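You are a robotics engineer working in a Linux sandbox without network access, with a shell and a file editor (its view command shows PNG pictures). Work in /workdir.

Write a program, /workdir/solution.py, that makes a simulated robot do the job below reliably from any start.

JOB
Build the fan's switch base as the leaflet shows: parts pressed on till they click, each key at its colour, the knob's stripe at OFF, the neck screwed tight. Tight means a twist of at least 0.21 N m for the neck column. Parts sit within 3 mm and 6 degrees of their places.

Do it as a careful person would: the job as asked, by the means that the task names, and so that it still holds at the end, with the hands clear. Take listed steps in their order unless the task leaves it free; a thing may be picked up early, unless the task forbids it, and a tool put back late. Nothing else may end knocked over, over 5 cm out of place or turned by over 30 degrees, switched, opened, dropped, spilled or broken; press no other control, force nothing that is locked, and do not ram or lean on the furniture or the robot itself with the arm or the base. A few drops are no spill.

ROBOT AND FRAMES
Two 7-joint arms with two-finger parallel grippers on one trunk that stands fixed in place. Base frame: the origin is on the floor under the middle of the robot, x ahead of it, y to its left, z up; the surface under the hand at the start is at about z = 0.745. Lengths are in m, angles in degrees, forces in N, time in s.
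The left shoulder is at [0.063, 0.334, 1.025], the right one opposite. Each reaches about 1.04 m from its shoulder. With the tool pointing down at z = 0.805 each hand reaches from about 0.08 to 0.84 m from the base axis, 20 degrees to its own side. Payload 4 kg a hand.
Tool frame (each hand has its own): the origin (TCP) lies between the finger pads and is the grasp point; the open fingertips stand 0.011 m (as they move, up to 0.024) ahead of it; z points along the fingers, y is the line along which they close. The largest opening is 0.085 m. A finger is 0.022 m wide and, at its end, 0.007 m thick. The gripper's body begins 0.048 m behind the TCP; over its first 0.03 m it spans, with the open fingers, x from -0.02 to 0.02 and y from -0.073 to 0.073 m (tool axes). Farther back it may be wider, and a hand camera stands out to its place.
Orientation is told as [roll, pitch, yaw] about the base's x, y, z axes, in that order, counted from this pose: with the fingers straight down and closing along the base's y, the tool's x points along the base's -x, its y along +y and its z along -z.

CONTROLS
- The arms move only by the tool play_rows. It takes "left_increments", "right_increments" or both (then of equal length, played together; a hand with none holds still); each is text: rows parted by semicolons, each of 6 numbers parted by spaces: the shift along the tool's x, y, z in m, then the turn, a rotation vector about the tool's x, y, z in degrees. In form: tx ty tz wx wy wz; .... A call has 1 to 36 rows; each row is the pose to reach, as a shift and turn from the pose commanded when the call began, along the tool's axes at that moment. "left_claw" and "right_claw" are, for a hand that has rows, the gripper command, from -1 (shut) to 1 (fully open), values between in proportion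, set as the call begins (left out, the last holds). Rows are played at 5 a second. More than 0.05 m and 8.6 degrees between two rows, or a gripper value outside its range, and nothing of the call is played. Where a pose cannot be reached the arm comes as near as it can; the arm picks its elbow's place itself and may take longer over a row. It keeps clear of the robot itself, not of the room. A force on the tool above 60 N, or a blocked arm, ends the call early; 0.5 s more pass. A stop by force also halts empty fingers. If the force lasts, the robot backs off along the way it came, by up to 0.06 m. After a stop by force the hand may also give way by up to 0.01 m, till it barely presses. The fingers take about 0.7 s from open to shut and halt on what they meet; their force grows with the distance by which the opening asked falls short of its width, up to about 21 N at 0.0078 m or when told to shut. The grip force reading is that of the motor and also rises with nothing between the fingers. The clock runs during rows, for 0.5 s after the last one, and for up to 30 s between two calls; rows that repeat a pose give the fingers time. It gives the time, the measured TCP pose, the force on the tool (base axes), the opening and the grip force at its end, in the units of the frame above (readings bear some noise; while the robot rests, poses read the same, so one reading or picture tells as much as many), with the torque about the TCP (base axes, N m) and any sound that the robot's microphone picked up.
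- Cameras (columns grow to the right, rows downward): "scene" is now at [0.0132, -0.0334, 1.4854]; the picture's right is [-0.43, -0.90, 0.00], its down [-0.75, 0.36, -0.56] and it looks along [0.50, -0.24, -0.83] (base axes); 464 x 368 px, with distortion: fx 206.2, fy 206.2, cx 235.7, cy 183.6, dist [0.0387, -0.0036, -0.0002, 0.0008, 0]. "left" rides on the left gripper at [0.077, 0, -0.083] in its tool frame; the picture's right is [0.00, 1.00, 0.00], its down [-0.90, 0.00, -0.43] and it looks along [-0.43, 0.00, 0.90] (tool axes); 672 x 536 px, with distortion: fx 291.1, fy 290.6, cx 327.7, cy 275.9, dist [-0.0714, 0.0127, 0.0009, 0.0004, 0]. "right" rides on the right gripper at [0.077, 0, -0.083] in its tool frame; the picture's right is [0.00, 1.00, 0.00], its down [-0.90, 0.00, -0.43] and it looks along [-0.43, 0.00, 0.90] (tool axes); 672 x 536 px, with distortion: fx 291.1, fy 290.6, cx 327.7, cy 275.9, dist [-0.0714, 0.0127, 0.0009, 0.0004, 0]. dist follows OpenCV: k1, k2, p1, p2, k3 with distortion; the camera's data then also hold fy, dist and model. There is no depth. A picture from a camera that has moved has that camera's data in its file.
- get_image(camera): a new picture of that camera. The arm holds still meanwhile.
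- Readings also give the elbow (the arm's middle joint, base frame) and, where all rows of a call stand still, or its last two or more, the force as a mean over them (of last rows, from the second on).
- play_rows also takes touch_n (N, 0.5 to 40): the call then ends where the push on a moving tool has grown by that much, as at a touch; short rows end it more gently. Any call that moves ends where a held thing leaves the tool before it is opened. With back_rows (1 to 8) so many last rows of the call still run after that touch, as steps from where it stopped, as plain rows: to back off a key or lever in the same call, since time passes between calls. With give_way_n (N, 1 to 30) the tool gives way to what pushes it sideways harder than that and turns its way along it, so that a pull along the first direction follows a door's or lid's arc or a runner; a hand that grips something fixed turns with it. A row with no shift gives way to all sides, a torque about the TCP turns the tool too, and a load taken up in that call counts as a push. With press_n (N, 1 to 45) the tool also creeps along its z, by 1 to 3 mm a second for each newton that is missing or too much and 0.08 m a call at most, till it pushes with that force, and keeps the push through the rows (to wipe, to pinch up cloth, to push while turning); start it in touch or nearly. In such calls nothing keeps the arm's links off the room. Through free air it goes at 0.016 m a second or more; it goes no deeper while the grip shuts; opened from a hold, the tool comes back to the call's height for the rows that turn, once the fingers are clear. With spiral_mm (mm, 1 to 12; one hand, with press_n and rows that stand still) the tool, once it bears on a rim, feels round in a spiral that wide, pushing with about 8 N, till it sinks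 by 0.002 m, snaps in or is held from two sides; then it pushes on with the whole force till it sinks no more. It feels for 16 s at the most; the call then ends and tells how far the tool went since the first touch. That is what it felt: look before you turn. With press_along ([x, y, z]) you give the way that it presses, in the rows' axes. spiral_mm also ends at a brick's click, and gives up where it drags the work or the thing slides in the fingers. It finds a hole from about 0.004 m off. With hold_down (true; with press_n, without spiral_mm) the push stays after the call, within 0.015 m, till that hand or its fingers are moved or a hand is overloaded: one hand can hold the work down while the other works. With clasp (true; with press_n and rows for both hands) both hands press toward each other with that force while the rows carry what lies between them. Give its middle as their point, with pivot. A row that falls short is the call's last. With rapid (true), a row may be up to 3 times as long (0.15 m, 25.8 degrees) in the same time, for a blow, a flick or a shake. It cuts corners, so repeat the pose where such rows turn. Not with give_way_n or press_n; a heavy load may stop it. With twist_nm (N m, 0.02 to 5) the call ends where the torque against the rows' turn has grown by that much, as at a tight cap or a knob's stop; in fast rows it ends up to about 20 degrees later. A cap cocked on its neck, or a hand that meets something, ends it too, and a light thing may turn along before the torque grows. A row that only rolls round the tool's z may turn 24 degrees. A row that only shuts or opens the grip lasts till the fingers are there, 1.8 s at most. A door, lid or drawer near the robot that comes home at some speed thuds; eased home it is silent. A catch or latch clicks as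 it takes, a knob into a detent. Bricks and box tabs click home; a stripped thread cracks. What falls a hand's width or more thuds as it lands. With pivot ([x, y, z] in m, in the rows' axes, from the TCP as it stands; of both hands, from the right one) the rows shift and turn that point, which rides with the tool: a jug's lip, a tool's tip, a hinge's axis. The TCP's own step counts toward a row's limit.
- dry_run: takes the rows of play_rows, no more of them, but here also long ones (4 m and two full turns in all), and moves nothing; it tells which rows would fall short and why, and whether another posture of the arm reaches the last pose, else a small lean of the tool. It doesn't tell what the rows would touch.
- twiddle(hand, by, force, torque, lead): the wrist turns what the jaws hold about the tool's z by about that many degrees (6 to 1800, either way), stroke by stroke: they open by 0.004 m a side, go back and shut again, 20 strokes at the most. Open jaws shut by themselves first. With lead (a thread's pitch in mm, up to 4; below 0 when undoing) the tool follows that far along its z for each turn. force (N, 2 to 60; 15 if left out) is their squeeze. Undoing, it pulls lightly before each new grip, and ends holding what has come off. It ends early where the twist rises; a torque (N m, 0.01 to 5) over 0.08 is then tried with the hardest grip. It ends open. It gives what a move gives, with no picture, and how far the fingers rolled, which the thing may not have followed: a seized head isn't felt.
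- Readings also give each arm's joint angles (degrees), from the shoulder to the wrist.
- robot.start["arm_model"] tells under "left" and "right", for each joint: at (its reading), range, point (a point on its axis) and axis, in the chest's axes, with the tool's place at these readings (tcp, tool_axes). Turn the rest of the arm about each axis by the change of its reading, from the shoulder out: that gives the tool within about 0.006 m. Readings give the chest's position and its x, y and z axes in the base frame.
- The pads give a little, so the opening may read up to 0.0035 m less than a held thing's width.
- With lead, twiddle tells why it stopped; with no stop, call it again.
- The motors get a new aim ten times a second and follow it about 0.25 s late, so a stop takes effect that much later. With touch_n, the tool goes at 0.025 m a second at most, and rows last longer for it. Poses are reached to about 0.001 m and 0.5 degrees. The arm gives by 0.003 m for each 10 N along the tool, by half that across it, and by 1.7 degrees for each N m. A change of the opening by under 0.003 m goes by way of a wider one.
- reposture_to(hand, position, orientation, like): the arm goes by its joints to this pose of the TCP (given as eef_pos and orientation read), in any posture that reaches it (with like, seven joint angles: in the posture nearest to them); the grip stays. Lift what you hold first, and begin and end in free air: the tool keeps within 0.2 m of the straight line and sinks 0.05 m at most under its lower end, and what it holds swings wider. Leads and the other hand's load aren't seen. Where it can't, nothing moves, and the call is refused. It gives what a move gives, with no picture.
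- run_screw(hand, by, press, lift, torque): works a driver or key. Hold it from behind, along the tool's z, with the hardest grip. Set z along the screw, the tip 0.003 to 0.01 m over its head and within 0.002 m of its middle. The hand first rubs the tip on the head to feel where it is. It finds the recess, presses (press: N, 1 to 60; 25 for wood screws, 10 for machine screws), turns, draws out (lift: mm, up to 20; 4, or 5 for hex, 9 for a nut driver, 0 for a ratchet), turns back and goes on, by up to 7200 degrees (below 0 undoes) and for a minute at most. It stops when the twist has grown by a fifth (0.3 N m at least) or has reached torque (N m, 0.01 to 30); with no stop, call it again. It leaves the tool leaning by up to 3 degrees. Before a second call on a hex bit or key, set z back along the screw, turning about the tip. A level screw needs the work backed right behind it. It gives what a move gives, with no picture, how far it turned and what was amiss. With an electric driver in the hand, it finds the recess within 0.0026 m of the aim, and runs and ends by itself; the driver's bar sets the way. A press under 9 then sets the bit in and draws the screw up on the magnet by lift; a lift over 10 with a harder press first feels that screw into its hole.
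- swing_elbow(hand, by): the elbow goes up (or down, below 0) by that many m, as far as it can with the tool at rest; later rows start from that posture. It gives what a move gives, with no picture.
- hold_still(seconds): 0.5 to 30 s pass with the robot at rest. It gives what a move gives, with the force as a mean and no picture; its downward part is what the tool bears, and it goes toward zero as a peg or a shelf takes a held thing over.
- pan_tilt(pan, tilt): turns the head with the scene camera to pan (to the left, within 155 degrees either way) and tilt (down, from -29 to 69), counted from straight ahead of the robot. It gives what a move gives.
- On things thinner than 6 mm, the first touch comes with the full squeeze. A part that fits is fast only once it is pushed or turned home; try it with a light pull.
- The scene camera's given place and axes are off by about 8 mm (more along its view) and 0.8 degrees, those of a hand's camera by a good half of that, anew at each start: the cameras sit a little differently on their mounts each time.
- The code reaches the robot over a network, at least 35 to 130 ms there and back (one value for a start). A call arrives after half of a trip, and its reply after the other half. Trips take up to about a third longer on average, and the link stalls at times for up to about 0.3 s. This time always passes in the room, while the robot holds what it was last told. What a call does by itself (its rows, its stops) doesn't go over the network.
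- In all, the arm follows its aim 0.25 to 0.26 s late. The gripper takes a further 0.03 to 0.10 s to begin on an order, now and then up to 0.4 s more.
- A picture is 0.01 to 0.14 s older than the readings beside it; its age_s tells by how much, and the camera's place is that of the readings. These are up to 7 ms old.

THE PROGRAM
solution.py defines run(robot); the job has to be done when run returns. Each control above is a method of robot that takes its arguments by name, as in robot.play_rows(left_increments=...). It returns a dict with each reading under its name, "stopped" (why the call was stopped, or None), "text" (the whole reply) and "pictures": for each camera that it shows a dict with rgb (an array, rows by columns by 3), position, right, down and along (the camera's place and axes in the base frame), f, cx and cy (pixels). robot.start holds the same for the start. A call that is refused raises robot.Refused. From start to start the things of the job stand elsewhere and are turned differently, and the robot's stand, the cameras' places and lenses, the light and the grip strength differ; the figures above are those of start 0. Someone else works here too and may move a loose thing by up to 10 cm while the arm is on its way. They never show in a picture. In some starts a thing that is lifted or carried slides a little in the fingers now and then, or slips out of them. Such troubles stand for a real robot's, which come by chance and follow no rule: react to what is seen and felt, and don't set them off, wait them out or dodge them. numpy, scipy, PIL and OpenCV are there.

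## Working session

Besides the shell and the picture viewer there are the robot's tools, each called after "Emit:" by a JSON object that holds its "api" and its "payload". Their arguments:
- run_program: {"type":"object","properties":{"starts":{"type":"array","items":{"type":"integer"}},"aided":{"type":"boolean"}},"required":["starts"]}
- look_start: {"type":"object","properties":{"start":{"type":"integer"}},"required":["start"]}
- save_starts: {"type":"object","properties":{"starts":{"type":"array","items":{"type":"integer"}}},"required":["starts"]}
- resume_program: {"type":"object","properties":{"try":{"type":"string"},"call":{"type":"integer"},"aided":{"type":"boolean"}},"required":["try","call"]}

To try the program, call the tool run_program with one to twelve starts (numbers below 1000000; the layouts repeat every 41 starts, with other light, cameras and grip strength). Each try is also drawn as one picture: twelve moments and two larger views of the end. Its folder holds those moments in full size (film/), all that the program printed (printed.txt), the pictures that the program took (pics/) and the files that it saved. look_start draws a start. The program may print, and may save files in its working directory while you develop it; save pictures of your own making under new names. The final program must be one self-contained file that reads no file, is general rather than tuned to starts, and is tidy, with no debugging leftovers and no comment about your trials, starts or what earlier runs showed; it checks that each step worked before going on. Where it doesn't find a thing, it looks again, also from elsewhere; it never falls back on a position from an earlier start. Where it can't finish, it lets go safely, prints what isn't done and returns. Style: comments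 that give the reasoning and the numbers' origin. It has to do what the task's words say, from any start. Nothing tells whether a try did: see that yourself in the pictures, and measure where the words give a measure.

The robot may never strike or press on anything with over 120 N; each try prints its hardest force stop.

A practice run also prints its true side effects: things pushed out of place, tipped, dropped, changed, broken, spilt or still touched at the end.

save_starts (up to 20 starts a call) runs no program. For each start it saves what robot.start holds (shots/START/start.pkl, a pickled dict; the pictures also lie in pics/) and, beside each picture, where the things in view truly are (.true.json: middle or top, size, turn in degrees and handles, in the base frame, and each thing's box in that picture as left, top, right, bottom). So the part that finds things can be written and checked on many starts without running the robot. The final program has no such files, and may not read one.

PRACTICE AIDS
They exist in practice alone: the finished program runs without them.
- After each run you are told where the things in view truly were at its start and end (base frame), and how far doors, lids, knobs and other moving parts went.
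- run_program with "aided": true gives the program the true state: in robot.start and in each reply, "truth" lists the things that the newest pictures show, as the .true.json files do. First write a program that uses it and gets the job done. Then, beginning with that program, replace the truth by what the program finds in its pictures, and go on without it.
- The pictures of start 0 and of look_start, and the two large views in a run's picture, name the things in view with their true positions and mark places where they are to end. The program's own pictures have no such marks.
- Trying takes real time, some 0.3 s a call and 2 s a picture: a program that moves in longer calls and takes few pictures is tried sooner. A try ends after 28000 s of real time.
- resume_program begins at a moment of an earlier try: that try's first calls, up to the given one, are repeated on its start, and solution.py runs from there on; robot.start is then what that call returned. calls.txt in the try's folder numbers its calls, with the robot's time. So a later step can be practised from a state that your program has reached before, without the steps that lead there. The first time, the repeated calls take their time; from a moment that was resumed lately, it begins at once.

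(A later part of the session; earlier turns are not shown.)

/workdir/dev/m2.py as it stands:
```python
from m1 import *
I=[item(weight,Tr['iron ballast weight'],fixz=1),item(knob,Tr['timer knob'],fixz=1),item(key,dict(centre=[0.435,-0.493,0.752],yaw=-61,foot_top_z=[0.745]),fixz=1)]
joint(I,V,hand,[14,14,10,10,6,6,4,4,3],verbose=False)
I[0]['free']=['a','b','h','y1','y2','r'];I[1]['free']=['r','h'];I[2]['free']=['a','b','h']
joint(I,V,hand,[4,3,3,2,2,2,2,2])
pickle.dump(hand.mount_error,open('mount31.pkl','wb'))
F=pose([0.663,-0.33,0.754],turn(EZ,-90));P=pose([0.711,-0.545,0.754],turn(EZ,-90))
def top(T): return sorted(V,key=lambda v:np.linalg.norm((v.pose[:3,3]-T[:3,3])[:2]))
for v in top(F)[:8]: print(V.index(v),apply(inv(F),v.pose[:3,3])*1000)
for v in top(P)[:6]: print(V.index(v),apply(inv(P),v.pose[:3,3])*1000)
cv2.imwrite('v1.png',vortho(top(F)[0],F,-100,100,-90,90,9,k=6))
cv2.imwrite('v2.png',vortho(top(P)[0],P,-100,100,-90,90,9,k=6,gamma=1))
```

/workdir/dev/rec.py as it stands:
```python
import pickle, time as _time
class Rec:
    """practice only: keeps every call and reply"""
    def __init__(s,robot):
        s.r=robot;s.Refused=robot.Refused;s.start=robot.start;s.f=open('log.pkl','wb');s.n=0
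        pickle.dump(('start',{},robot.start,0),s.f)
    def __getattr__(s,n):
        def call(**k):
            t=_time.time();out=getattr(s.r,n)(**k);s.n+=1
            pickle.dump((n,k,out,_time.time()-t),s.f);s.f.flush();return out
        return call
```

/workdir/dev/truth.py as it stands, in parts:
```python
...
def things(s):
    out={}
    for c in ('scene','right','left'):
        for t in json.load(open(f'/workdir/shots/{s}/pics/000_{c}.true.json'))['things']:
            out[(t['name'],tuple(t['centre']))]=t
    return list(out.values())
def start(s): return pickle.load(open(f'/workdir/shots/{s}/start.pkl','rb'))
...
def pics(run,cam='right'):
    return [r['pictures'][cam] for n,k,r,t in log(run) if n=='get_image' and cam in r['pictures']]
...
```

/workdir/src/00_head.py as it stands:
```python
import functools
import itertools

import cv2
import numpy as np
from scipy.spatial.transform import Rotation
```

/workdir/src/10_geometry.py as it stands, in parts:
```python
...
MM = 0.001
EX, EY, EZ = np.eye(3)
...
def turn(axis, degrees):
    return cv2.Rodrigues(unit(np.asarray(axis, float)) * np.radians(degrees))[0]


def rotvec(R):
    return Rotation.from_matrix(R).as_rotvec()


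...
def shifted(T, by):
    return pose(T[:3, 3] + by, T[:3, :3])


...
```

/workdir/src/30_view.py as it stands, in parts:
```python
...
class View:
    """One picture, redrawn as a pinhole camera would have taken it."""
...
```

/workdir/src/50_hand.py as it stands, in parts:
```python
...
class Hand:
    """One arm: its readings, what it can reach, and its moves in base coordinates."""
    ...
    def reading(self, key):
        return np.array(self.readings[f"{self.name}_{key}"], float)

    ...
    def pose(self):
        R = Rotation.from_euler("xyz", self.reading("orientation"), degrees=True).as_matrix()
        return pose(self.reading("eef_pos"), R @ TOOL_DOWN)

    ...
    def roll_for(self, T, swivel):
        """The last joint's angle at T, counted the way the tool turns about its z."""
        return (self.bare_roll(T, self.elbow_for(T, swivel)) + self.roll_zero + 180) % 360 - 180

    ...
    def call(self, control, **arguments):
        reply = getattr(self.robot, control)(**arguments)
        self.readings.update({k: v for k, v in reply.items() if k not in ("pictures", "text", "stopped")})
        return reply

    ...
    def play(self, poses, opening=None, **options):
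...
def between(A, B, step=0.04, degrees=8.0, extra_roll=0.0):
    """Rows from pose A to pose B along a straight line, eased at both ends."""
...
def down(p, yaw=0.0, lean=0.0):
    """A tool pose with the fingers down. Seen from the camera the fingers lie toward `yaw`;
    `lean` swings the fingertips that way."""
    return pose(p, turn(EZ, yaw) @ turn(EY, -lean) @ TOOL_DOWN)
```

```bash
cd /workdir; cat dev/m3.py dev/m4.py dev/m5.py | cut -c1-260; cat dev/base.py; python - <<'E'
import sys; sys.path.insert(0,'dev')
from truth import *
for t in things(33): print(t)
E
```

```text
from m1 import *
hand.mount_error=pickle.load(open('mount31.pkl','rb'))
def panel(a=88.5,b=78.5,h=9,hr=18.5,hh=21,hy=40,r=5.7,sx=52.3,s0=-51,s1=-38.6,tx=56,ty=20,tr=5.7,px=-52,py=20,pr=3.5,ph=17,m0=-70,m1=-62,mw=11.2):
    return Shape([box(-a,a,-b,b,0,h,radius=8),cone(hr,hr,h,hh,at=(0,hy)),cone(pr,pr,h,ph,at=(px,py))],[Mark(circle(r,0,hy,16),hh),Mark(rectangle(-sx,sx,s0,s1),h),Mark(circle(tr,tx,ty,16),h)]+[Mark(rectangle(x-mw,x+mw,m0,m1),h) for x in (-43.5,-14.5,14.5,43.5)]
for g in (0.5,1,2.2):
    for v in V: v.tone=cv2.GaussianBlur((v.rgb.astype(np.float32)/160)**g*160/g**0.5,(0,0),0.7)
    I=[item(weight,Tr['iron ballast weight'],fixz=1),item(panel,Tr['top panel'],fixz=1)]
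    joint(I,V,hand,[4,3,3],verbose=False)
    I[0]['free']=['a','b','h','y1','y2','r'];I[1]['free']=[k for k in I[1]['par'] if k not in('hy',)]
    joint(I,V,hand,[3,3,2,2,2,2])
F=pose([0.663,-0.33,0.754],turn(EZ,-90));P=I[1]['T']
d=Shape([box(-88,88,-78,78,0,30)])
cv2.imwrite('v1.png',np.vstack([np.hstack([draw(V[i],d,F@pose([0.03,-0.03,0]),700,0.08,show=False) for i in (1,13)]),np.hstack([draw(V[i],d,P@pose([-0.03,0.03,-0.01]),700,0.08,show=False) for i in (14,13)])]))
from m1 import *
hand.mount_error=pickle.load(open('mount31.pkl','rb'))
def nest(x,y,a,b,l,z0,z1,t):
    S=[]
    for s in (-1,1):
        S.append(box(*sorted((x+s*a,x+s*(a+t))),y-b-t,y+b+t,z0,z1))
        for u in (-1,1): S.append(box(*sorted((x+s*a,x+s*(a-l))),*sorted((y+u*b,y+u*(b+t))),z0,z1))
    return S
def foot(a=88.5,b=78.5,h1=30,lo=85,li=82.2,h2=36,fl=10,rz=16,t=2.7,cy=-2,ca=19,cb=7.3,by=-43,ba=60,bb=11,tx=54,ty=21,ta=25,tb=21,px=-46,p1=48,p2=4,pr=3.2,ph=29,br=9,bh=36,sy=40,sr=4.2,sh=62):
    S=[box(-li,li,-li+10,li-10,0,fl)]
    for s in (-1,1):
        S+=[box(*sorted((s*li,s*lo)),-li+14,li-14,0,h2),box(-li+4,li-4,*sorted((s*(li-10),s*(lo-10))),0,h2),box(*sorted((s*lo,s*a)),-b+8,b-8,0,h1),box(-a+8,a-8,*sorted((s*(lo-10),s*b)),0,h1)]
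    S+=nest(0,cy,ca,cb,6.5,fl,rz,t)+nest(0,by,ba,bb,29,fl,rz,t)+nest(tx,ty,ta,tb,10,fl,rz,t)
    S+=[cone(pr,pr,fl,ph,at=(px,p1)),cone(pr,pr,fl,ph,at=(px,p2)),cone(br,br,fl,bh,at=(0,sy)),cone(sr,sr,bh,sh,at=(0,sy))]
    return Shape(S,spacing=3)
def panel(a=88.5,b=78.5,h=8.5):
    return Shape([box(-a,a,-b,b,0,h,radius=8)],[Mark(rectangle(-52.7,52.7,-51,-39),h),Mark(circle(5.8,56,20,16),h)],spacing=3)
if __name__=='__main__':
    I=[item(weight,Tr['iron ballast weight'],fixz=1),item(panel,Tr['top panel'],fixz=1),item(foot,Tr['desk fan foot'],fixz=1)]
    I[0]['par'].update(a=17.75,b=34.75,h=21.4,y1=22,y2=-22,r=4.4)
    I[2]['free']=['h1','h2','fl','rz','ph','bh','sh']
    joint(I,V,hand,[3,2,2,2,2],verbose=False,mount=False,maxd=0.24)
    I[2]['free']=[k for k in I[2]['par']]
    joint(I,V,hand,[3,2,2,2],maxd=0.24)
    it=I[2];sh=foot(**it['par'])
    cv2.imwrite('v1.png',np.hstack([draw(V[i],sh,it['T'],800,0.1) for i in (1,13)]))
from m4 import *
def timer(a=24,b=20,h=22,l0=-22,l1=-10,lb=18,sx=3,sy=0.01,r1=4,h1=32,r2=3,h2=41): return Shape([box(-a,a,-b,b,0,h),cone(r1,r1,h,h1,at=(sx,sy)),cone(r2,r2,h1,h2,at=(sx,sy))],[Mark(rectangle(l0,l1,-lb,lb),h)])
def block(a=58,b=10,h=16,p=29,sy=-2,w=6.5,d=4.5,h1=34,w2=4,d2=2.5,h2=41): 
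    return Shape([box(-a,a,-b,b,0,h)]+[box(x*p-w,x*p+w,sy-d,sy+d,h,h1) for x in (-1.5,-.5,.5,1.5)]+[box(x*p-w2,x*p+w2,sy-d2,sy+d2,h1,h2) for x in (-1.5,-.5,.5,1.5)])
def cap(a=18,b=6.5,h=20,tx=12.5,tw=2,th=24): return Shape([box(-a,a,-b,b,0,h)]+[box(s*tx-tw,s*tx+tw,-.5,.5,h,th) for s in(-1,1)])
def neck(r0=16,h0=12,r1=15,h1=66,r2=12,h2=72,r3=9,r4=6,h3=84): return Shape([cone(r0,r0,0,h0,rims=None),cone(r1,r2,h0,h1,rims=None),cone(r2,r3,h1,h2,rims=None),cone(r4,r4,h2,h3)])
def lens(r=8,h=11,r2=6.5,h2=13.6,r3=3,h3=15): return Shape([cone(r,r,0,h,rims=None),cone(r,r2,h,h2,rims=None),cone(r2,r3,h2,h3,rims=None)])
def knob(r0=16,h0=8,r1=15.6,r=15,h=16,y0=2,y1=14,w=1.3): return Shape([cone(r0,r0,0,h0,rims=None),cone(r1,r,h0,h,rims=None)],[Mark(rectangle(-w,w,y0,y1),h)])
def key(a=11.5,b=14,h=12.5,a2=10.3,b2=12.8,h2=14): return Shape([box(-a,a,-b,b,0,h,radius=1.5,rims=None),Solid(rectangle(-a,a,-b,b,1.5),rectangle(-a2,a2,-b2,b2,0.5),h,h2,rims=None)])
def tilted(it,V,t):
    sh=it['make'](**it['par']);bestv=None
    for az in range(0,360,30):
      for ry in ((0,) if t['tilt']<60 else (0,)):
        R=turn([np.cos(np.radians(az)),np.sin(np.radians(az)),0],t['tilt'])@turn(EZ,t['yaw']);T=pose(np.array(t['centre'])-R@sh.middle,R);s=0
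        for v in V:
            if np.linalg.norm(v.pose[:3,3]-T[:3,3])<0.2:
                _,_,_,r,w=match_edges(v,sh,T,5);s+=(w/(1+(r/2)**2)).sum()
        if bestv is None or s>bestv[0]:bestv=(s,T)
    it['T']=bestv[1];it['flat']=False;return it
def allfree(it,skip=()): it['free']=[k for k in it['par'] if k not in skip]
def sheet(I,V,f,n=4,size=380): cv2.imwrite(f,np.vstack([np.hstack([draw(v,it['make'](**it['par']),it['T'],size) for v in (best(V,it['make'](),it['T'],7)*3)[0:7:2]]) for it in I]))
if __name__=='__main__':
    h2=H();W=views('007_start20',h2);T2={t['name']:t for t in log('007_start20')[0][2]['truth']}
    J=[item(timer,T2['clockwork timer'],fixz=1),item(knob,T2['timer knob'],fixz=1),item(panel,T2['top panel'],fixz=1),item(neck,T2['neck column'],fixz=1,round=1)]
    joint(J,W,h2,[14,14,10,10,6,6,4,4,3],verbose=False)
    J+=[tilted(item(cap,T2['capacitor']),W,T2['capacitor']),tilted(item(block,T2['key switch block']),W,T2['key switch block'])]
    joint(J,W,h2,[6,4,4,3],verbose=False)
    for i in (0,1,3,4,5): allfree(J[i],('h0','h2') if i in(1,3) else ())
    joint(J,W,h2,[4,3,3,2,2,2,2]);pickle.dump(h2.mount_error,open('mount20.pkl','wb'))
    sheet([J[i] for i in (0,3,4,5)],W,'v1.png')
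    I=[item(lens,Tr['lamp lens'],fixz=1,round=1),item(key,dict(centre=[0.435,-0.493,0.752],yaw=-61,foot_top_z=[0.745]),fixz=1),tilted(item(block,Tr['key switch block']),V,Tr['key switch block']),item(knob,Tr['timer knob'],fixz=1)]
    I[2]['par']=dict(J[5]['par'])
    joint(I,V,hand,[6,4,4,3],verbose=False,mount=False)
    I[0]['free']=['r','h2'];I[1]['free']=['a','b','h'];allfree(I[2]);allfree(I[3],('h0',))
    joint(I,V,hand,[3,3,2,2,2,2],mount=False)
import numpy as np, cv2
from scipy.spatial.transform import Rotation as Rot
R0=np.diag([-1.,1.,-1.])
def rot(rpy): return Rot.from_euler('xyz',rpy,degrees=True).as_matrix()@R0
class Arm:
    def __init__(s,robot,hand):
        s.r=robot;s.h=hand;s.last=robot.start
    def pose(s):
        return np.array(s.last[s.h+'_eef_pos']),rot(s.last[s.h+'_orientation'])
    def rows(s,p,R,step=0.04,ang=8):
        p0,Ra=s.pose()
        d=Ra.T@(np.array(p)-p0); w=Rot.from_matrix(Ra.T@R).as_rotvec(degrees=True)
        n=int(max(1,np.ceil(np.linalg.norm(d)/step),np.ceil(np.linalg.norm(w)/ang)))
        return ';'.join(' '.join('%.5f'%v for v in np.r_[d,w]*k/n) for k in list(range(1,n+1))+[n])
    def go(s,p,R,claw=None,step=0.04,**kw):
        a={s.h+'_increments':s.rows(p,R,step)}
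        if claw is not None:a[s.h+'_claw']=claw
        s.last=s.r.play_rows(**a,**kw)
        print(s.h,'go',np.round(p,4),'->',s.last[s.h+'_eef_pos'],s.last[s.h+'_orientation'],s.last['stopped'],s.last[s.h+'_force'])
        return s.last
    def look(s):
        s.img=s.r.get_image(camera=s.h); return s.img['pictures'][s.h]
{'name': 'iron ballast weight', 'centre': [0.484, -0.232, 0.765], 'size': [0.036, 0.07, 0.022], 'yaw': 174.0, 'tilt': 0, 'foot_top_z': [0.754, 0.776], 'box': [176, 211, 237, 249]}
{'name': 'top panel', 'centre': [0.661, -0.495, 0.764], 'size': [0.177, 0.157, 0.021], 'yaw': -90.0, 'tilt': 0, 'foot_top_z': [0.754, 0.775], 'box': [4, 292, 138, 374]}
{'name': 'capacitor', 'centre': [0.719, -0.303, 0.766], 'size': [0.036, 0.013, 0.024], 'yaw': 89.0, 'tilt': 0, 'foot_top_z': [0.754, 0.778]}
{'name': 'key switch block', 'centre': [0.542, 0.06, 0.774], 'size': [0.116, 0.02, 0.041], 'yaw': -113.0, 'tilt': 0, 'foot_top_z': [0.754, 0.795], 'box': [386, 247, 468, 294]}
{'name': 'clockwork timer', 'centre': [0.606, -0.137, 0.774], 'size': [0.048, 0.04, 0.041], 'yaw': -87.0, 'tilt': 0, 'foot_top_z': [0.754, 0.795], 'box': [267, 294, 304, 326]}
{'name': 'neck column', 'centre': [0.579, -0.068, 0.796], 'size': [0.032, 0.032, 0.084], 'yaw': 146.0, 'tilt': 0, 'foot_top_z': [0.754, 0.838], 'box': [322, 281, 345, 329]}
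{'name': 'speed key', 'centre': [0.556, -0.615, 0.761], 'size': [0.023, 0.028, 0.014], 'yaw': -111.0, 'tilt': 0, 'foot_top_z': [0.754, 0.768], 'box': [-25, 267, -11, 289]}
{'name': 'speed key', 'centre': [0.38, -0.408, 0.752], 'size': [0.023, 0.028, 0.014], 'yaw': 15.0, 'tilt': 0, 'foot_top_z': [0.745, 0.759], 'box': [44, 134, 80, 161]}
{'name': 'speed key', 'centre': [0.435, -0.673, 0.752], 'size': [0.023, 0.028, 0.014], 'yaw': -48.0, 'tilt': 0, 'foot_top_z': [0.745, 0.759]}
{'name': 'speed key', 'centre': [0.532, -0.507, 0.761], 'size': [0.023, 0.028, 0.014], 'yaw': 29.0, 'tilt': 0, 'foot_top_z': [0.754, 0.768], 'box': [19, 251, 48, 275]}
{'name': 'timer knob', 'centre': [0.724, -0.212, 0.762], 'size': [0.032, 0.032, 0.017], 'yaw': -17.0, 'tilt': 0, 'foot_top_z': [0.754, 0.771], 'box': [235, 361, 257, 380]}
{'name': 'lamp lens', 'centre': [0.724, -0.098, 0.761], 'size': [0.016, 0.016, 0.015], 'yaw': 8.0, 'tilt': 0, 'foot_top_z': [0.754, 0.769], 'box': [309, 364, 319, 375]}
{'name': 'desk fan foot', 'centre': [0.613, -0.28, 0.785], 'size': [0.177, 0.157, 0.062], 'yaw': -90.0, 'tilt': 0, 'foot_top_z': [0.754, 0.816], 'box': [113, 263, 256, 365]}
{'name': 'switch parts board', 'centre': [0.613, -0.28, 0.749], 'size': [0.72, 0.28, 0.009], 'yaw': -90.0, 'tilt': 0, 'foot_top_z': [0.745, 0.754], 'box': [-24, 218, 447, 379]}
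{'name': 'yellow t-shirt', 'centre': [0.561, 0.258, 0.777], 'corners': [[0.462, 0.286, 0.765], [0.571, 0.133, 0.75], [0.683, 0.238, 0.755], [0.516, 0.347, 0.789]], 'top_z': 0.837, 'own_corners': [[0.54, 0.315, 0.746], [0.587, 0.265, 0.746], [0.551, 0.152, 0.749], [0.525, 0.23, 0.746]], 'lies_open': 0.18, 'neck': [0.528, 0.243, 0.804], 'box': [470, 212, 654, 357]}
```

View /workdir/start0/pics/000_scene.png

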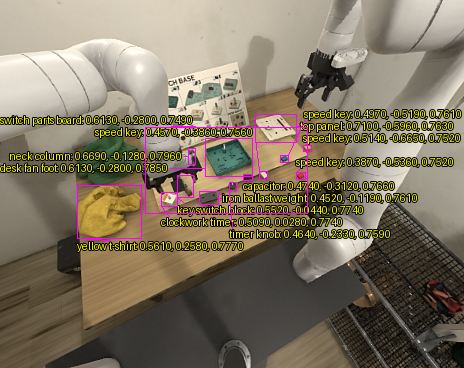

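```bash
cd /workdir; ls runs/006_start0 runs/006_start0/pics runs/007_start31 | head -60; cd dev; python m2.py | tail -3; cat > /tmp/leaf.py <<'E'
import sys; sys.path.insert(0,'/workdir/dev')
from truth import *
P=pics('006_start0')
print(len(P))
cv2.imwrite('/workdir/dev/v3.png',np.vstack([np.hstack([p['rgb'][::-1,::-1,::-1] for p in P[i:i+2]]) for i in (0,2)]))
E
python /tmp/leaf.py
```

```text
runs/006_start0:
calls.txt
film
film.png
pics
printed.txt
solution.py

runs/006_start0/pics:
000_left.json
000_left.png
000_right.json
000_right.png
000_scene.json
000_scene.png
004_right.json
004_right.png
006_right.json
006_right.png
008_right.json
008_right.png
011_right.json
011_right.png
013_right.json
013_right.png
015_right.json
015_right.png
018_right.json
018_right.png
020_right.json
020_right.png
022_right.json
022_right.png
025_right.json
025_right.png
027_right.json
027_right.png
029_right.json
029_right.png
032_right.json
032_right.png
034_right.json
034_right.png
036_right.json
036_right.png
039_right.json
039_right.png

runs/007_start31:
calls.txt
film
film.png
log.pkl
pics
printed.txt
solution.py
37 [-116.     -3.08  196.49]
13 [-110.52  -44.02  197.89]
35 [ -58.59 -192.12  146.48]Traceback (most recent call last):
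  File "/tmp/leaf.py", line 3, in <module>
    P=pics('006_start0')
  File "/workdir/dev/truth.py", line 27, in pics
    return [r['pictures'][cam] for n,k,r,t in log(run) if n=='get_image' and cam in r['pictures']]
                                              ~~~^^^^^
  File "/workdir/dev/truth.py", line 22, in log
    with open(f'/workdir/runs/{run}/log.pkl','rb') as f:
         ~~~~^^^^^^^^^^^^^^^^^^^^^^^^^^^^^^^^^^^^^
FileNotFoundError: [Errno 2] No such file or directory: '/workdir/runs/006_start0/log.pkl'
```

```bash
cd /workdir; python - <<'E'
import cv2,glob,numpy as np
F=sorted(glob.glob('runs/006_start0/pics/0*_right.png'))[1:]
I=[cv2.resize(cv2.imread(f)[::-1,::-1],(448,357)) for f in F]
cv2.imwrite('dev/v3.png',np.vstack([np.hstack(I[i:i+4]) for i in range(0,16,4)]))
E
```

```text
(no output)
```

View /workdir/dev/v3.png

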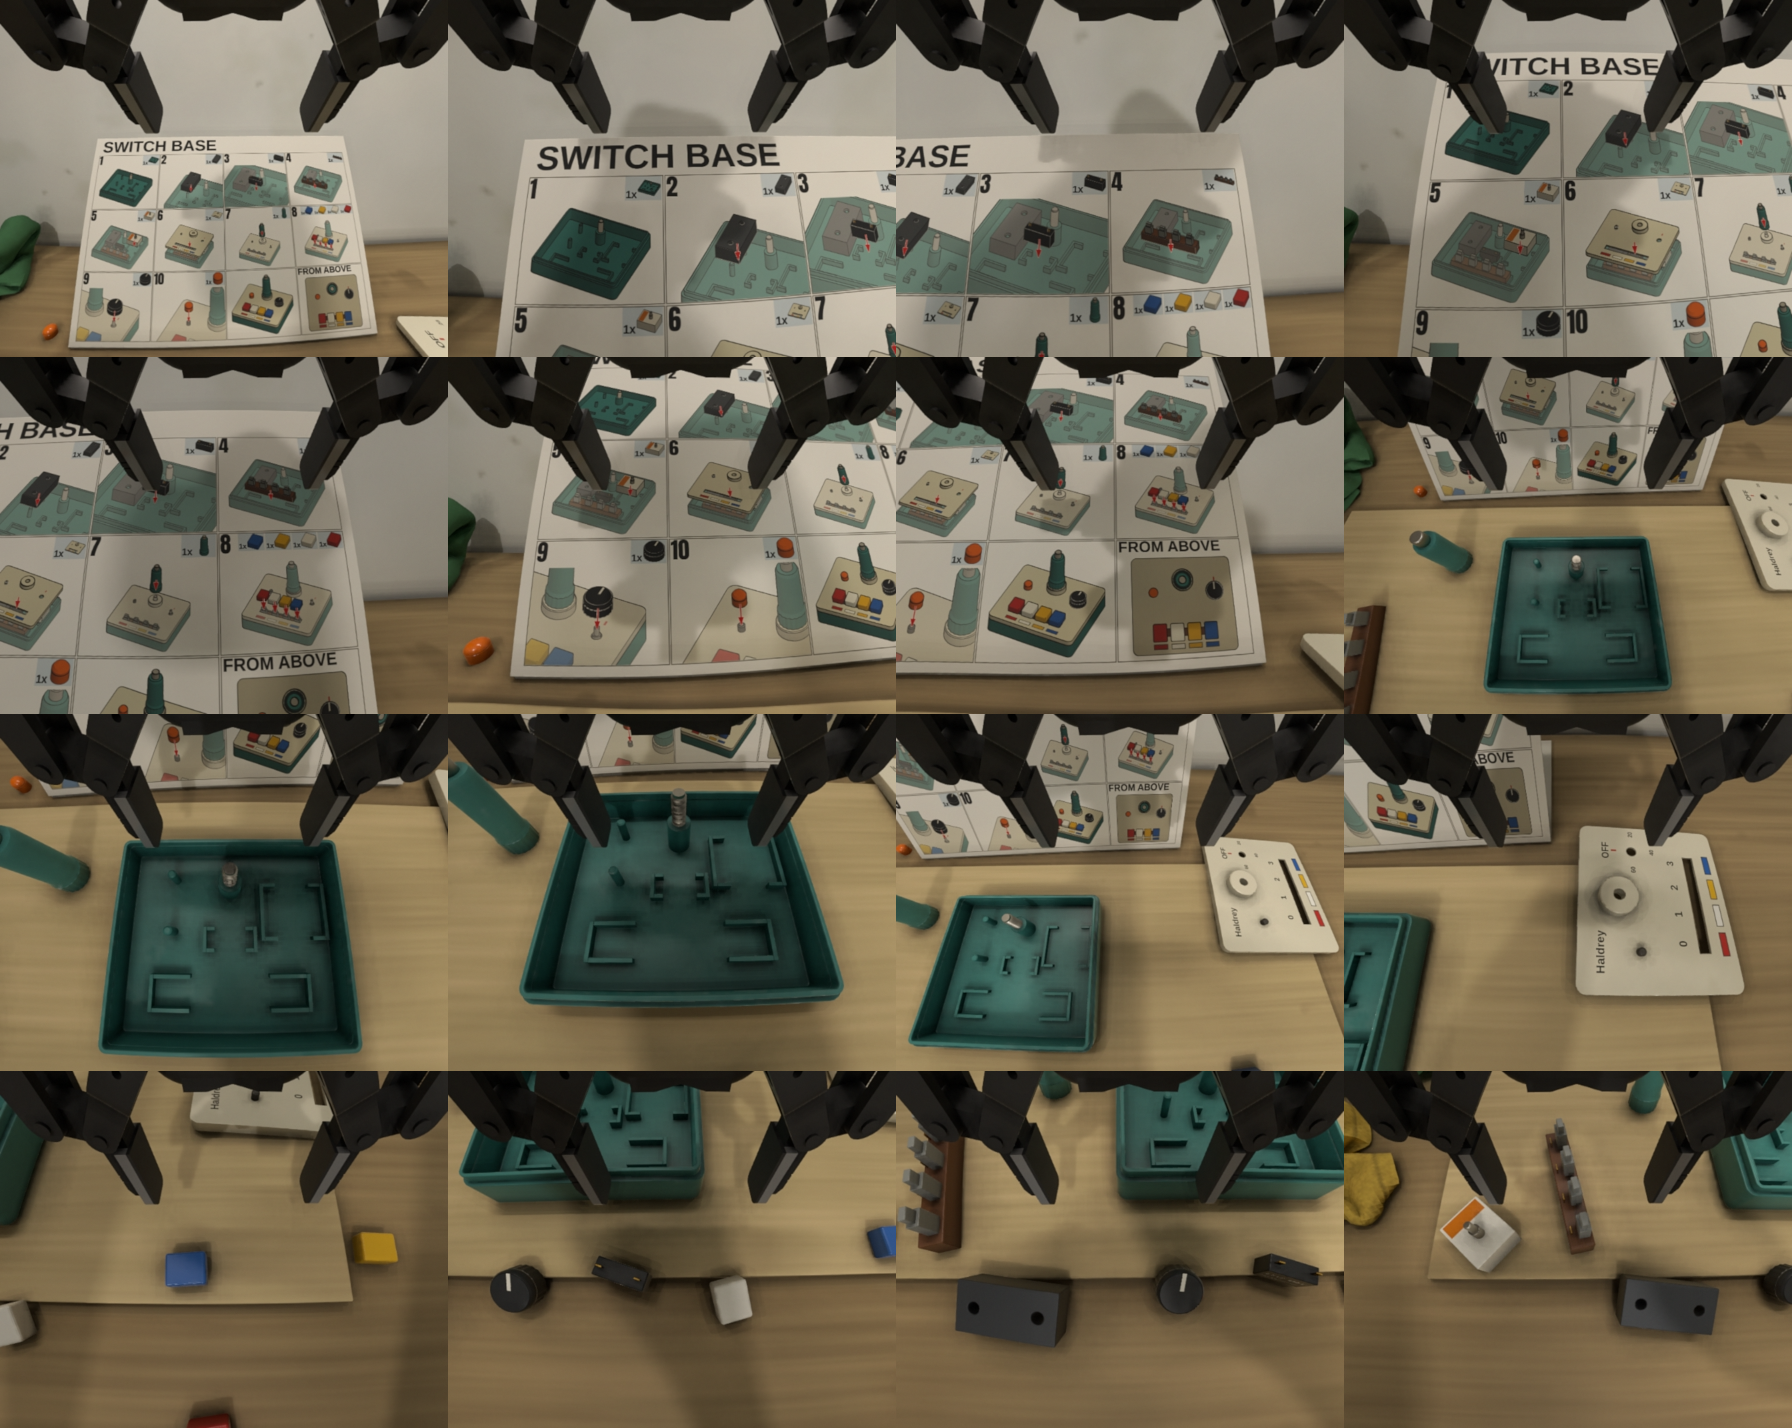

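View /workdir/dev/v1.png

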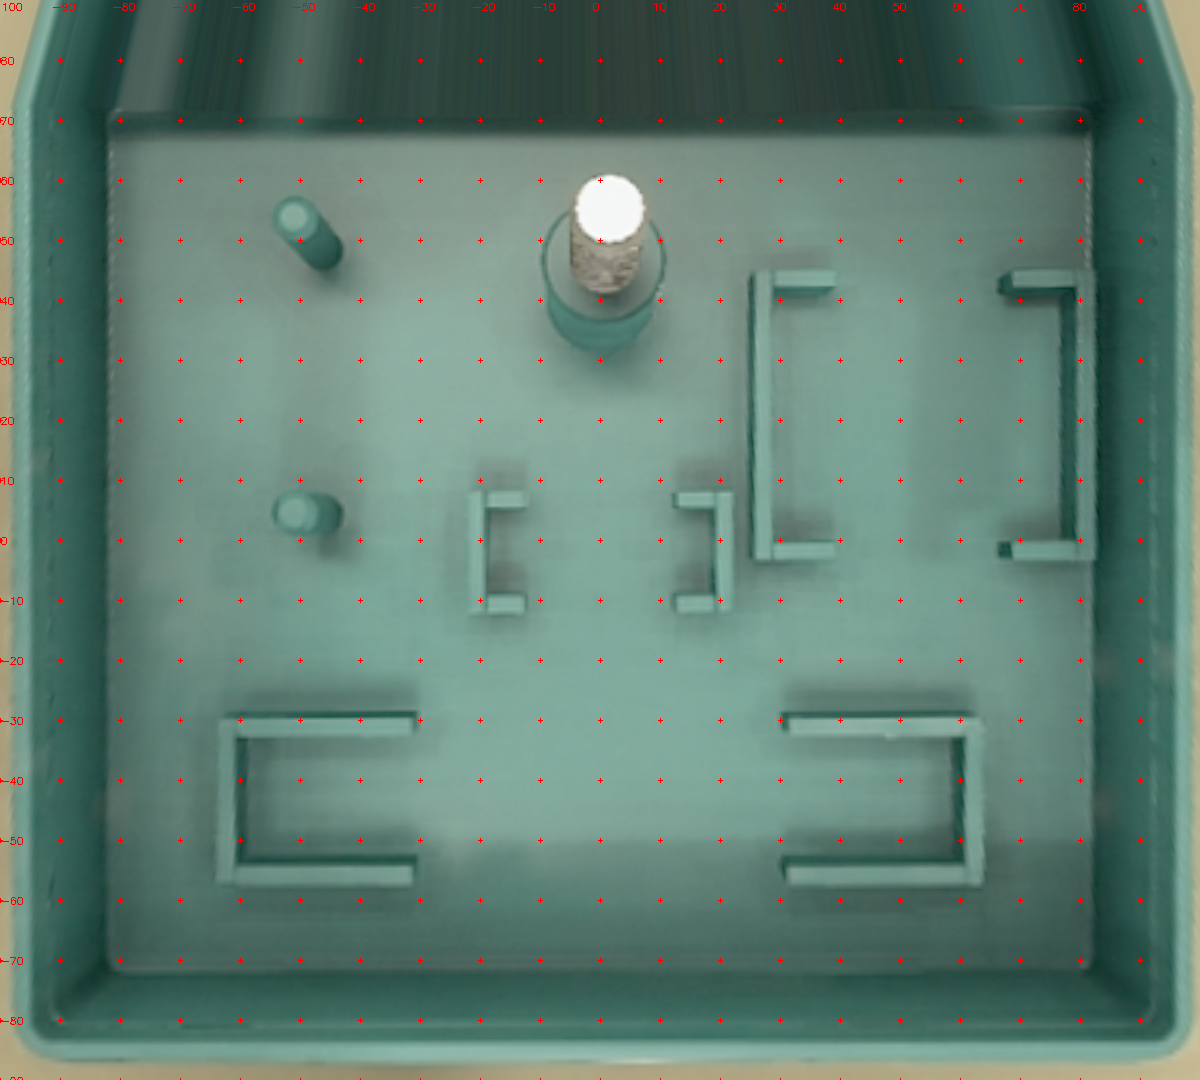

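```bash
cd /workdir; cat > dev/proto_lib.py <<'E'
OPEN=0.085
np.set_printoptions(precision=1,suppress=True,linewidth=200)
LOG=open('steps.txt','w')
def say(*a):
    print(*a,file=LOG,flush=True)
def tip(w): return 0.011+np.sqrt(0.05715**2-(0.0376-(0.085-w)/2)**2)-0.043
def path(hand,A,B,step=0.045):
    best=None
    for extra in (0,360,-360):
        P=between(A,B,step,8.0,extra)
        r=np.array([hand.roll_for(T,hand.swivel) for T in [A]+P])
        if np.abs(np.diff(r)).max()<90 and (best is None or len(P)<len(best)): best=P
    return best
def run_rows(hand,P,**k):
    for i in range(0,len(P),20):
        r=hand.play(P[i:i+20],**k)
        if r['stopped']: say('  STOP',r['stopped']);break
    return r
def travel(hand,B,z=0.96,**k):
    A=hand.aim
    A1=shifted(A,EZ*max(0,z-A[2,3]));B1=shifted(B,EZ*max(0,z-B[2,3]))
    P=between(A,A1)+path(hand,A1,B1)+between(B1,B)
    return run_rows(hand,P,**k)
def rep(tag,hand,r,ref=None):
    T=hand.pose
    e='' if ref is None else f'err {(T[:3,3]-ref[:3,3])*1000} {np.degrees(rotvec(T[:3,:3]@ref[:3,:3].T))}'
    extra={k:v for k,v in r.items() if not k.startswith(('left','right','chest','pictures','text','truth','clock','head'))}
    say(f'{tag:10s} t={r["clock"]:.1f} {e} F={hand.reading("force")} M={hand.reading("ft_torque")*100} w={hand.width*1000:.1f} g={hand.reading("grasp_force")} {extra}')
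def truth_of(hand):
    r=hand.call('get_image',camera=hand.name)
    return r['truth'],View(r['pictures'][hand.name],hand)
E
cat > dev/proto1.py <<'E'
PARTS=[('iron ballast weight',(-46,26,10),36,6,0,2),('capacitor',(0,-2,10),13,7.5,90,2),('key switch block',(0,-42,10),20,7,90,2),('clockwork timer',(52,20,10),40,8,90,1)]
def run(robot):
    robot=Rec(robot);R=dict(robot.start);h=Hand(robot,'right',R);L=Hand(robot,'left',R)
    run_rows(L,between(L.aim,pose([0.35,0.33,1.08],L.aim[:3,:3])))
    known={}
    def note(tr):
        for t in tr:
            if t['name']!='speed key': known[t['name']]=t
    note(robot.start['truth'])
    note(robot.get_image(camera='scene')['truth'])
    f=known['desk fan foot'];F=pose([f['centre'][0],f['centre'][1],0.754],turn(EZ,f['yaw']))
    def pick_place(name,seat,w,up,gy,sym,at=(0,0),force=20):
        t=known[name];say('==',t)
        P=pose([t['centre'][0],t['centre'][1],t['foot_top_z'][0]],turn(EZ,t['yaw']))
        S=F@pose(np.array(seat)*MM)
        opts=[]
        for flip in (0,180):
            G=down(np.r_[np.array(at)*MM,up*MM+tip(w*MM)],gy+90+flip)
            for s in range(sym):
                P2=P@pose(R=turn(EZ,180*s))
                opts.append((max(abs(h.roll_for(P2@G,0)),abs(h.roll_for(S@G,0))),len(opts),P2@G,S@G))
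        _,_,A,B=min(opts)
        r=travel(h,shifted(A,EZ*0.05),opening=min(OPEN,w*MM+0.02));rep('above',h,r,A)
        r=h.play(between(h.aim,A,0.02));rep('down',h,r,A)
        r=h.play([A],opening=0);rep('shut',h,r,A)
        r=h.play(between(h.aim,shifted(A,EZ*0.06),0.02));rep('lift',h,r,A)
        tr,v=truth_of(h)
        r=travel(h,shifted(B,EZ*0.03));rep('over',h,r,B)
        tr,v=truth_of(h);say([t for t in tr if t['name']==name])
        r=h.play(between(h.aim,shifted(B,EZ*0.0225),0.02));rep('over',h,r,B)
        r=h.play(between(h.aim,shifted(B,-EZ*0.003),0.003),touch_n=4);rep('touch',h,r,B);say(r['text'])
        r=h.play([h.aim]*6,press_n=8,spiral_mm=3);rep('spiral8',h,r,B);say(r['text'])
        for n in (12,force):
            r=h.play([h.aim]*5,press_n=n);rep(f'press{n}',h,r,B)
        say(r['text'])
        r=h.play([h.aim],opening=w*MM+0.006);rep('open',h,r,B)
        r=h.play(between(h.aim,shifted(h.aim,EZ*0.07),0.02));rep('up',h,r,B)
        tr,v=truth_of(h);say([t for t in tr if t['name'] in(name,'desk fan foot')]);note(tr)
    for p in PARTS: pick_place(*p)
    pick_place('top panel',(0,0,30),38,9.7,90,1,at=(0,40),force=30)
E
cat src/00_head.py src/10_geometry.py src/30_view.py src/50_hand.py dev/rec.py dev/proto_lib.py dev/proto1.py > solution.py; python -c "
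import sys; sys.path.insert(0,'dev')
from truth import *
for s in (34,37,39,10):
  print(s)
  for t in things(s): print('  ',t['name'],t['centre'],t.get('yaw'),t.get('tilt'))
"; rm -f steps.txt
```

```text
34
   iron ballast weight [0.63, -0.043, 0.765] -41.0 0
   top panel [0.661, -0.495, 0.764] -90.0 0
   capacitor [0.736, -0.358, 0.766] 3.0 0
   key switch block [0.504, 0.051, 0.774] 152.0 0
   clockwork timer [0.43, -0.117, 0.765] -75.0 0
   neck column [0.666, 0.065, 0.796] 121.0 0
   speed key [0.531, -0.583, 0.761] -141.0 0
   speed key [0.552, -0.398, 0.761] 160.0 0
   speed key [0.395, -0.657, 0.752] 18.0 0
   speed key [0.478, -0.439, 0.761] 78.0 0
   timer knob [0.549, -0.146, 0.762] -72.0 0
   lamp lens [0.733, 0.031, 0.761] -130.0 0
   desk fan foot [0.613, -0.28, 0.785] -90.0 0
   switch parts board [0.613, -0.28, 0.749] -90.0 0
   yellow t-shirt [0.561, 0.258, 0.777] None None
37
   iron ballast weight [0.424, -0.173, 0.756] -3.0 0
   top panel [0.661, -0.495, 0.764] -90.0 0
   capacitor [0.752, 0.048, 0.766] -49.0 0
   key switch block [0.708, -0.059, 0.774] -130.0 0
   clockwork timer [0.517, 0.072, 0.774] 137.0 0
   neck column [0.681, 0.042, 0.796] 109.0 0
   speed key [0.505, -0.528, 0.761] -180.0 0
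   speed key [0.445, -0.406, 0.752] -159.0 0
   speed key [0.383, -0.638, 0.752] -41.0 0
   speed key [0.547, -0.414, 0.761] 47.0 0
   timer knob [0.733, -0.15, 0.762] 29.0 0
   lamp lens [0.562, -0.063, 0.761] 174.0 0
   desk fan foot [0.613, -0.28, 0.785] -90.0 0
   switch parts board [0.613, -0.28, 0.749] -90.0 0
   yellow t-shirt [0.561, 0.258, 0.777] None None
39
   iron ballast weight [0.574, -0.141, 0.765] -40.0 0
   top panel [0.661, -0.495, 0.764] -90.0 0
   capacitor [0.651, 0.143, 0.757] -50.0 0
   key switch block [0.558, 0.02, 0.774] -162.0 0
   clockwork timer [0.549, -0.059, 0.774] 21.0 0
   neck column [0.404, -0.006, 0.787] 168.0 0
   speed key [0.491, -0.518, 0.761] 164.0 0
   speed key [0.496, -0.405, 0.761] 48.0 0
   speed key [0.626, -0.609, 0.761] -83.0 0
   speed key [0.552, -0.477, 0.761] 73.0 0
   timer knob [0.713, -0.055, 0.762] -132.0 0
   lamp lens [0.442, -0.104, 0.752] -24.0 0
   yellow t-shirt [0.561, 0.258, 0.777] None None
   desk fan foot [0.613, -0.28, 0.785] -90.0 0
   switch parts board [0.613, -0.28, 0.749] -90.0 0
10
   iron ballast weight [0.491, -0.403, 0.756] -34.0 0
   top panel [0.736, -0.623, 0.764] 112.0 0
   capacitor [0.564, -0.155, 0.763] 178.0 25
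   key switch block [0.762, -0.162, 0.774] 155.0 0
   clockwork timer [0.774, -0.021, 0.774] -61.0 0
   neck column [0.577, -0.058, 0.796] 143.0 0
   speed key [0.601, -0.661, 0.761] 76.0 0
   speed key [0.535, -0.508, 0.752] 99.0 0
   speed key [0.522, -0.684, 0.752] -45.0 0
   speed key [0.579, -0.576, 0.761] -109.0 0
   timer knob [0.606, -0.206, 0.762] 76.0 0
   yellow t-shirt [0.661, 0.158, 0.777] None None
```

```bash
cd /workdir; python - <<'E'
import sys; sys.path.insert(0,'dev')
from truth import *
open('dev/t34.py','w').write('T0='+repr([{k:v for k,v in t.items() if k in('name','centre','yaw','tilt','foot_top_z')} for t in things(34)])+'\n')
E
sed -i "s/note(robot.start\['truth'\])/note(T0)/" dev/proto1.py
cat src/00_head.py src/10_geometry.py src/30_view.py src/50_hand.py dev/rec.py dev/proto_lib.py dev/t34.py dev/proto1.py > solution.py
```

```text
(no output)
```

Emit:
{"api": "run_program", "payload": {"starts": [34], "aided": true}}

```text
start 34: the program ran to its end; ended at 176 s after 82 calls; force stops 0; side effects: none; picture: runs/009_start34/film.png
truly, at the start (base frame, m): iron ballast weight middle [0.63, -0.043, 0.765], turned -41.0 degrees; top panel middle [0.661, -0.495, 0.764], turned -90.0 degrees; capacitor middle [0.736, -0.358, 0.766], turned 3.0 degrees; key switch block middle [0.504, 0.051, 0.774], turned 152.0 degrees; clockwork timer middle [0.43, -0.117, 0.765], turned -75.0 degrees; neck column middle [0.666, 0.065, 0.796], turned 121.0 degrees; speed key middle [0.531, -0.583, 0.761], turned -141.0 degrees; speed key middle [0.552, -0.398, 0.761], turned 160.0 degrees; speed key middle [0.395, -0.657, 0.752], turned 18.0 degrees; speed key middle [0.478, -0.439, 0.761], turned 78.0 degrees; timer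 knob middle [0.549, -0.146, 0.762], turned -72.0 degrees; lamp lens middle [0.733, 0.031, 0.761], turned -130.0 degrees; desk fan foot middle [0.613, -0.28, 0.785], turned -90.0 degrees; switch parts board middle [0.613, -0.28, 0.749], turned -90.0 degrees; yellow t-shirt middle [0.561, 0.258, 0.777], its own corners (two of the hem, then the upper outer ends) [[0.54, 0.315, 0.746], [0.587, 0.265, 0.746], [0.551, 0.152, 0.749], [0.525, 0.23, 0.746]], the middle of its top edge [0.528, 0.243, 0.804], 18% lying open
truly, at the end (base frame, m): iron ballast weight middle [0.636, -0.234, 0.775], turned -89.0 degrees; top panel middle [0.612, -0.28, 0.794], turned -89.0 degrees; capacitor middle [0.609, -0.28, 0.776], turned 90.0 degrees; key switch block middle [0.569, -0.28, 0.785], turned -89.0 degrees; clockwork timer middle [0.632, -0.331, 0.784], turned -89.0 degrees; neck column middle [0.666, 0.065, 0.796], turned 120.0 degrees; speed key middle [0.531, -0.583, 0.761], turned -141.0 degrees; speed key middle [0.552, -0.398, 0.761], turned 160.0 degrees; speed key middle [0.478, -0.439, 0.761], turned 78.0 degrees; timer knob middle [0.549, -0.146, 0.762], turned -72.0 degrees; lamp lens middle [0.733, 0.031, 0.761], turned -130.0 degrees; desk fan foot middle [0.611, -0.28, 0.785], turned -89.0 degrees; switch parts board middle [0.613, -0.28, 0.749], turned -90.0 degrees; switch base leaflet middle [0.872, -0.303, 0.878], turned -88.0 degrees; yellow t-shirt middle [0.561, 0.258, 0.777], its own corners (two of the hem, then the upper outer ends) [[0.54, 0.315, 0.746], [0.587, 0.265, 0.746], [0.551, 0.152, 0.749], [0.525, 0.23, 0.746]], the middle of its top edge [0.528, 0.243, 0.804], 18% lying open
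```

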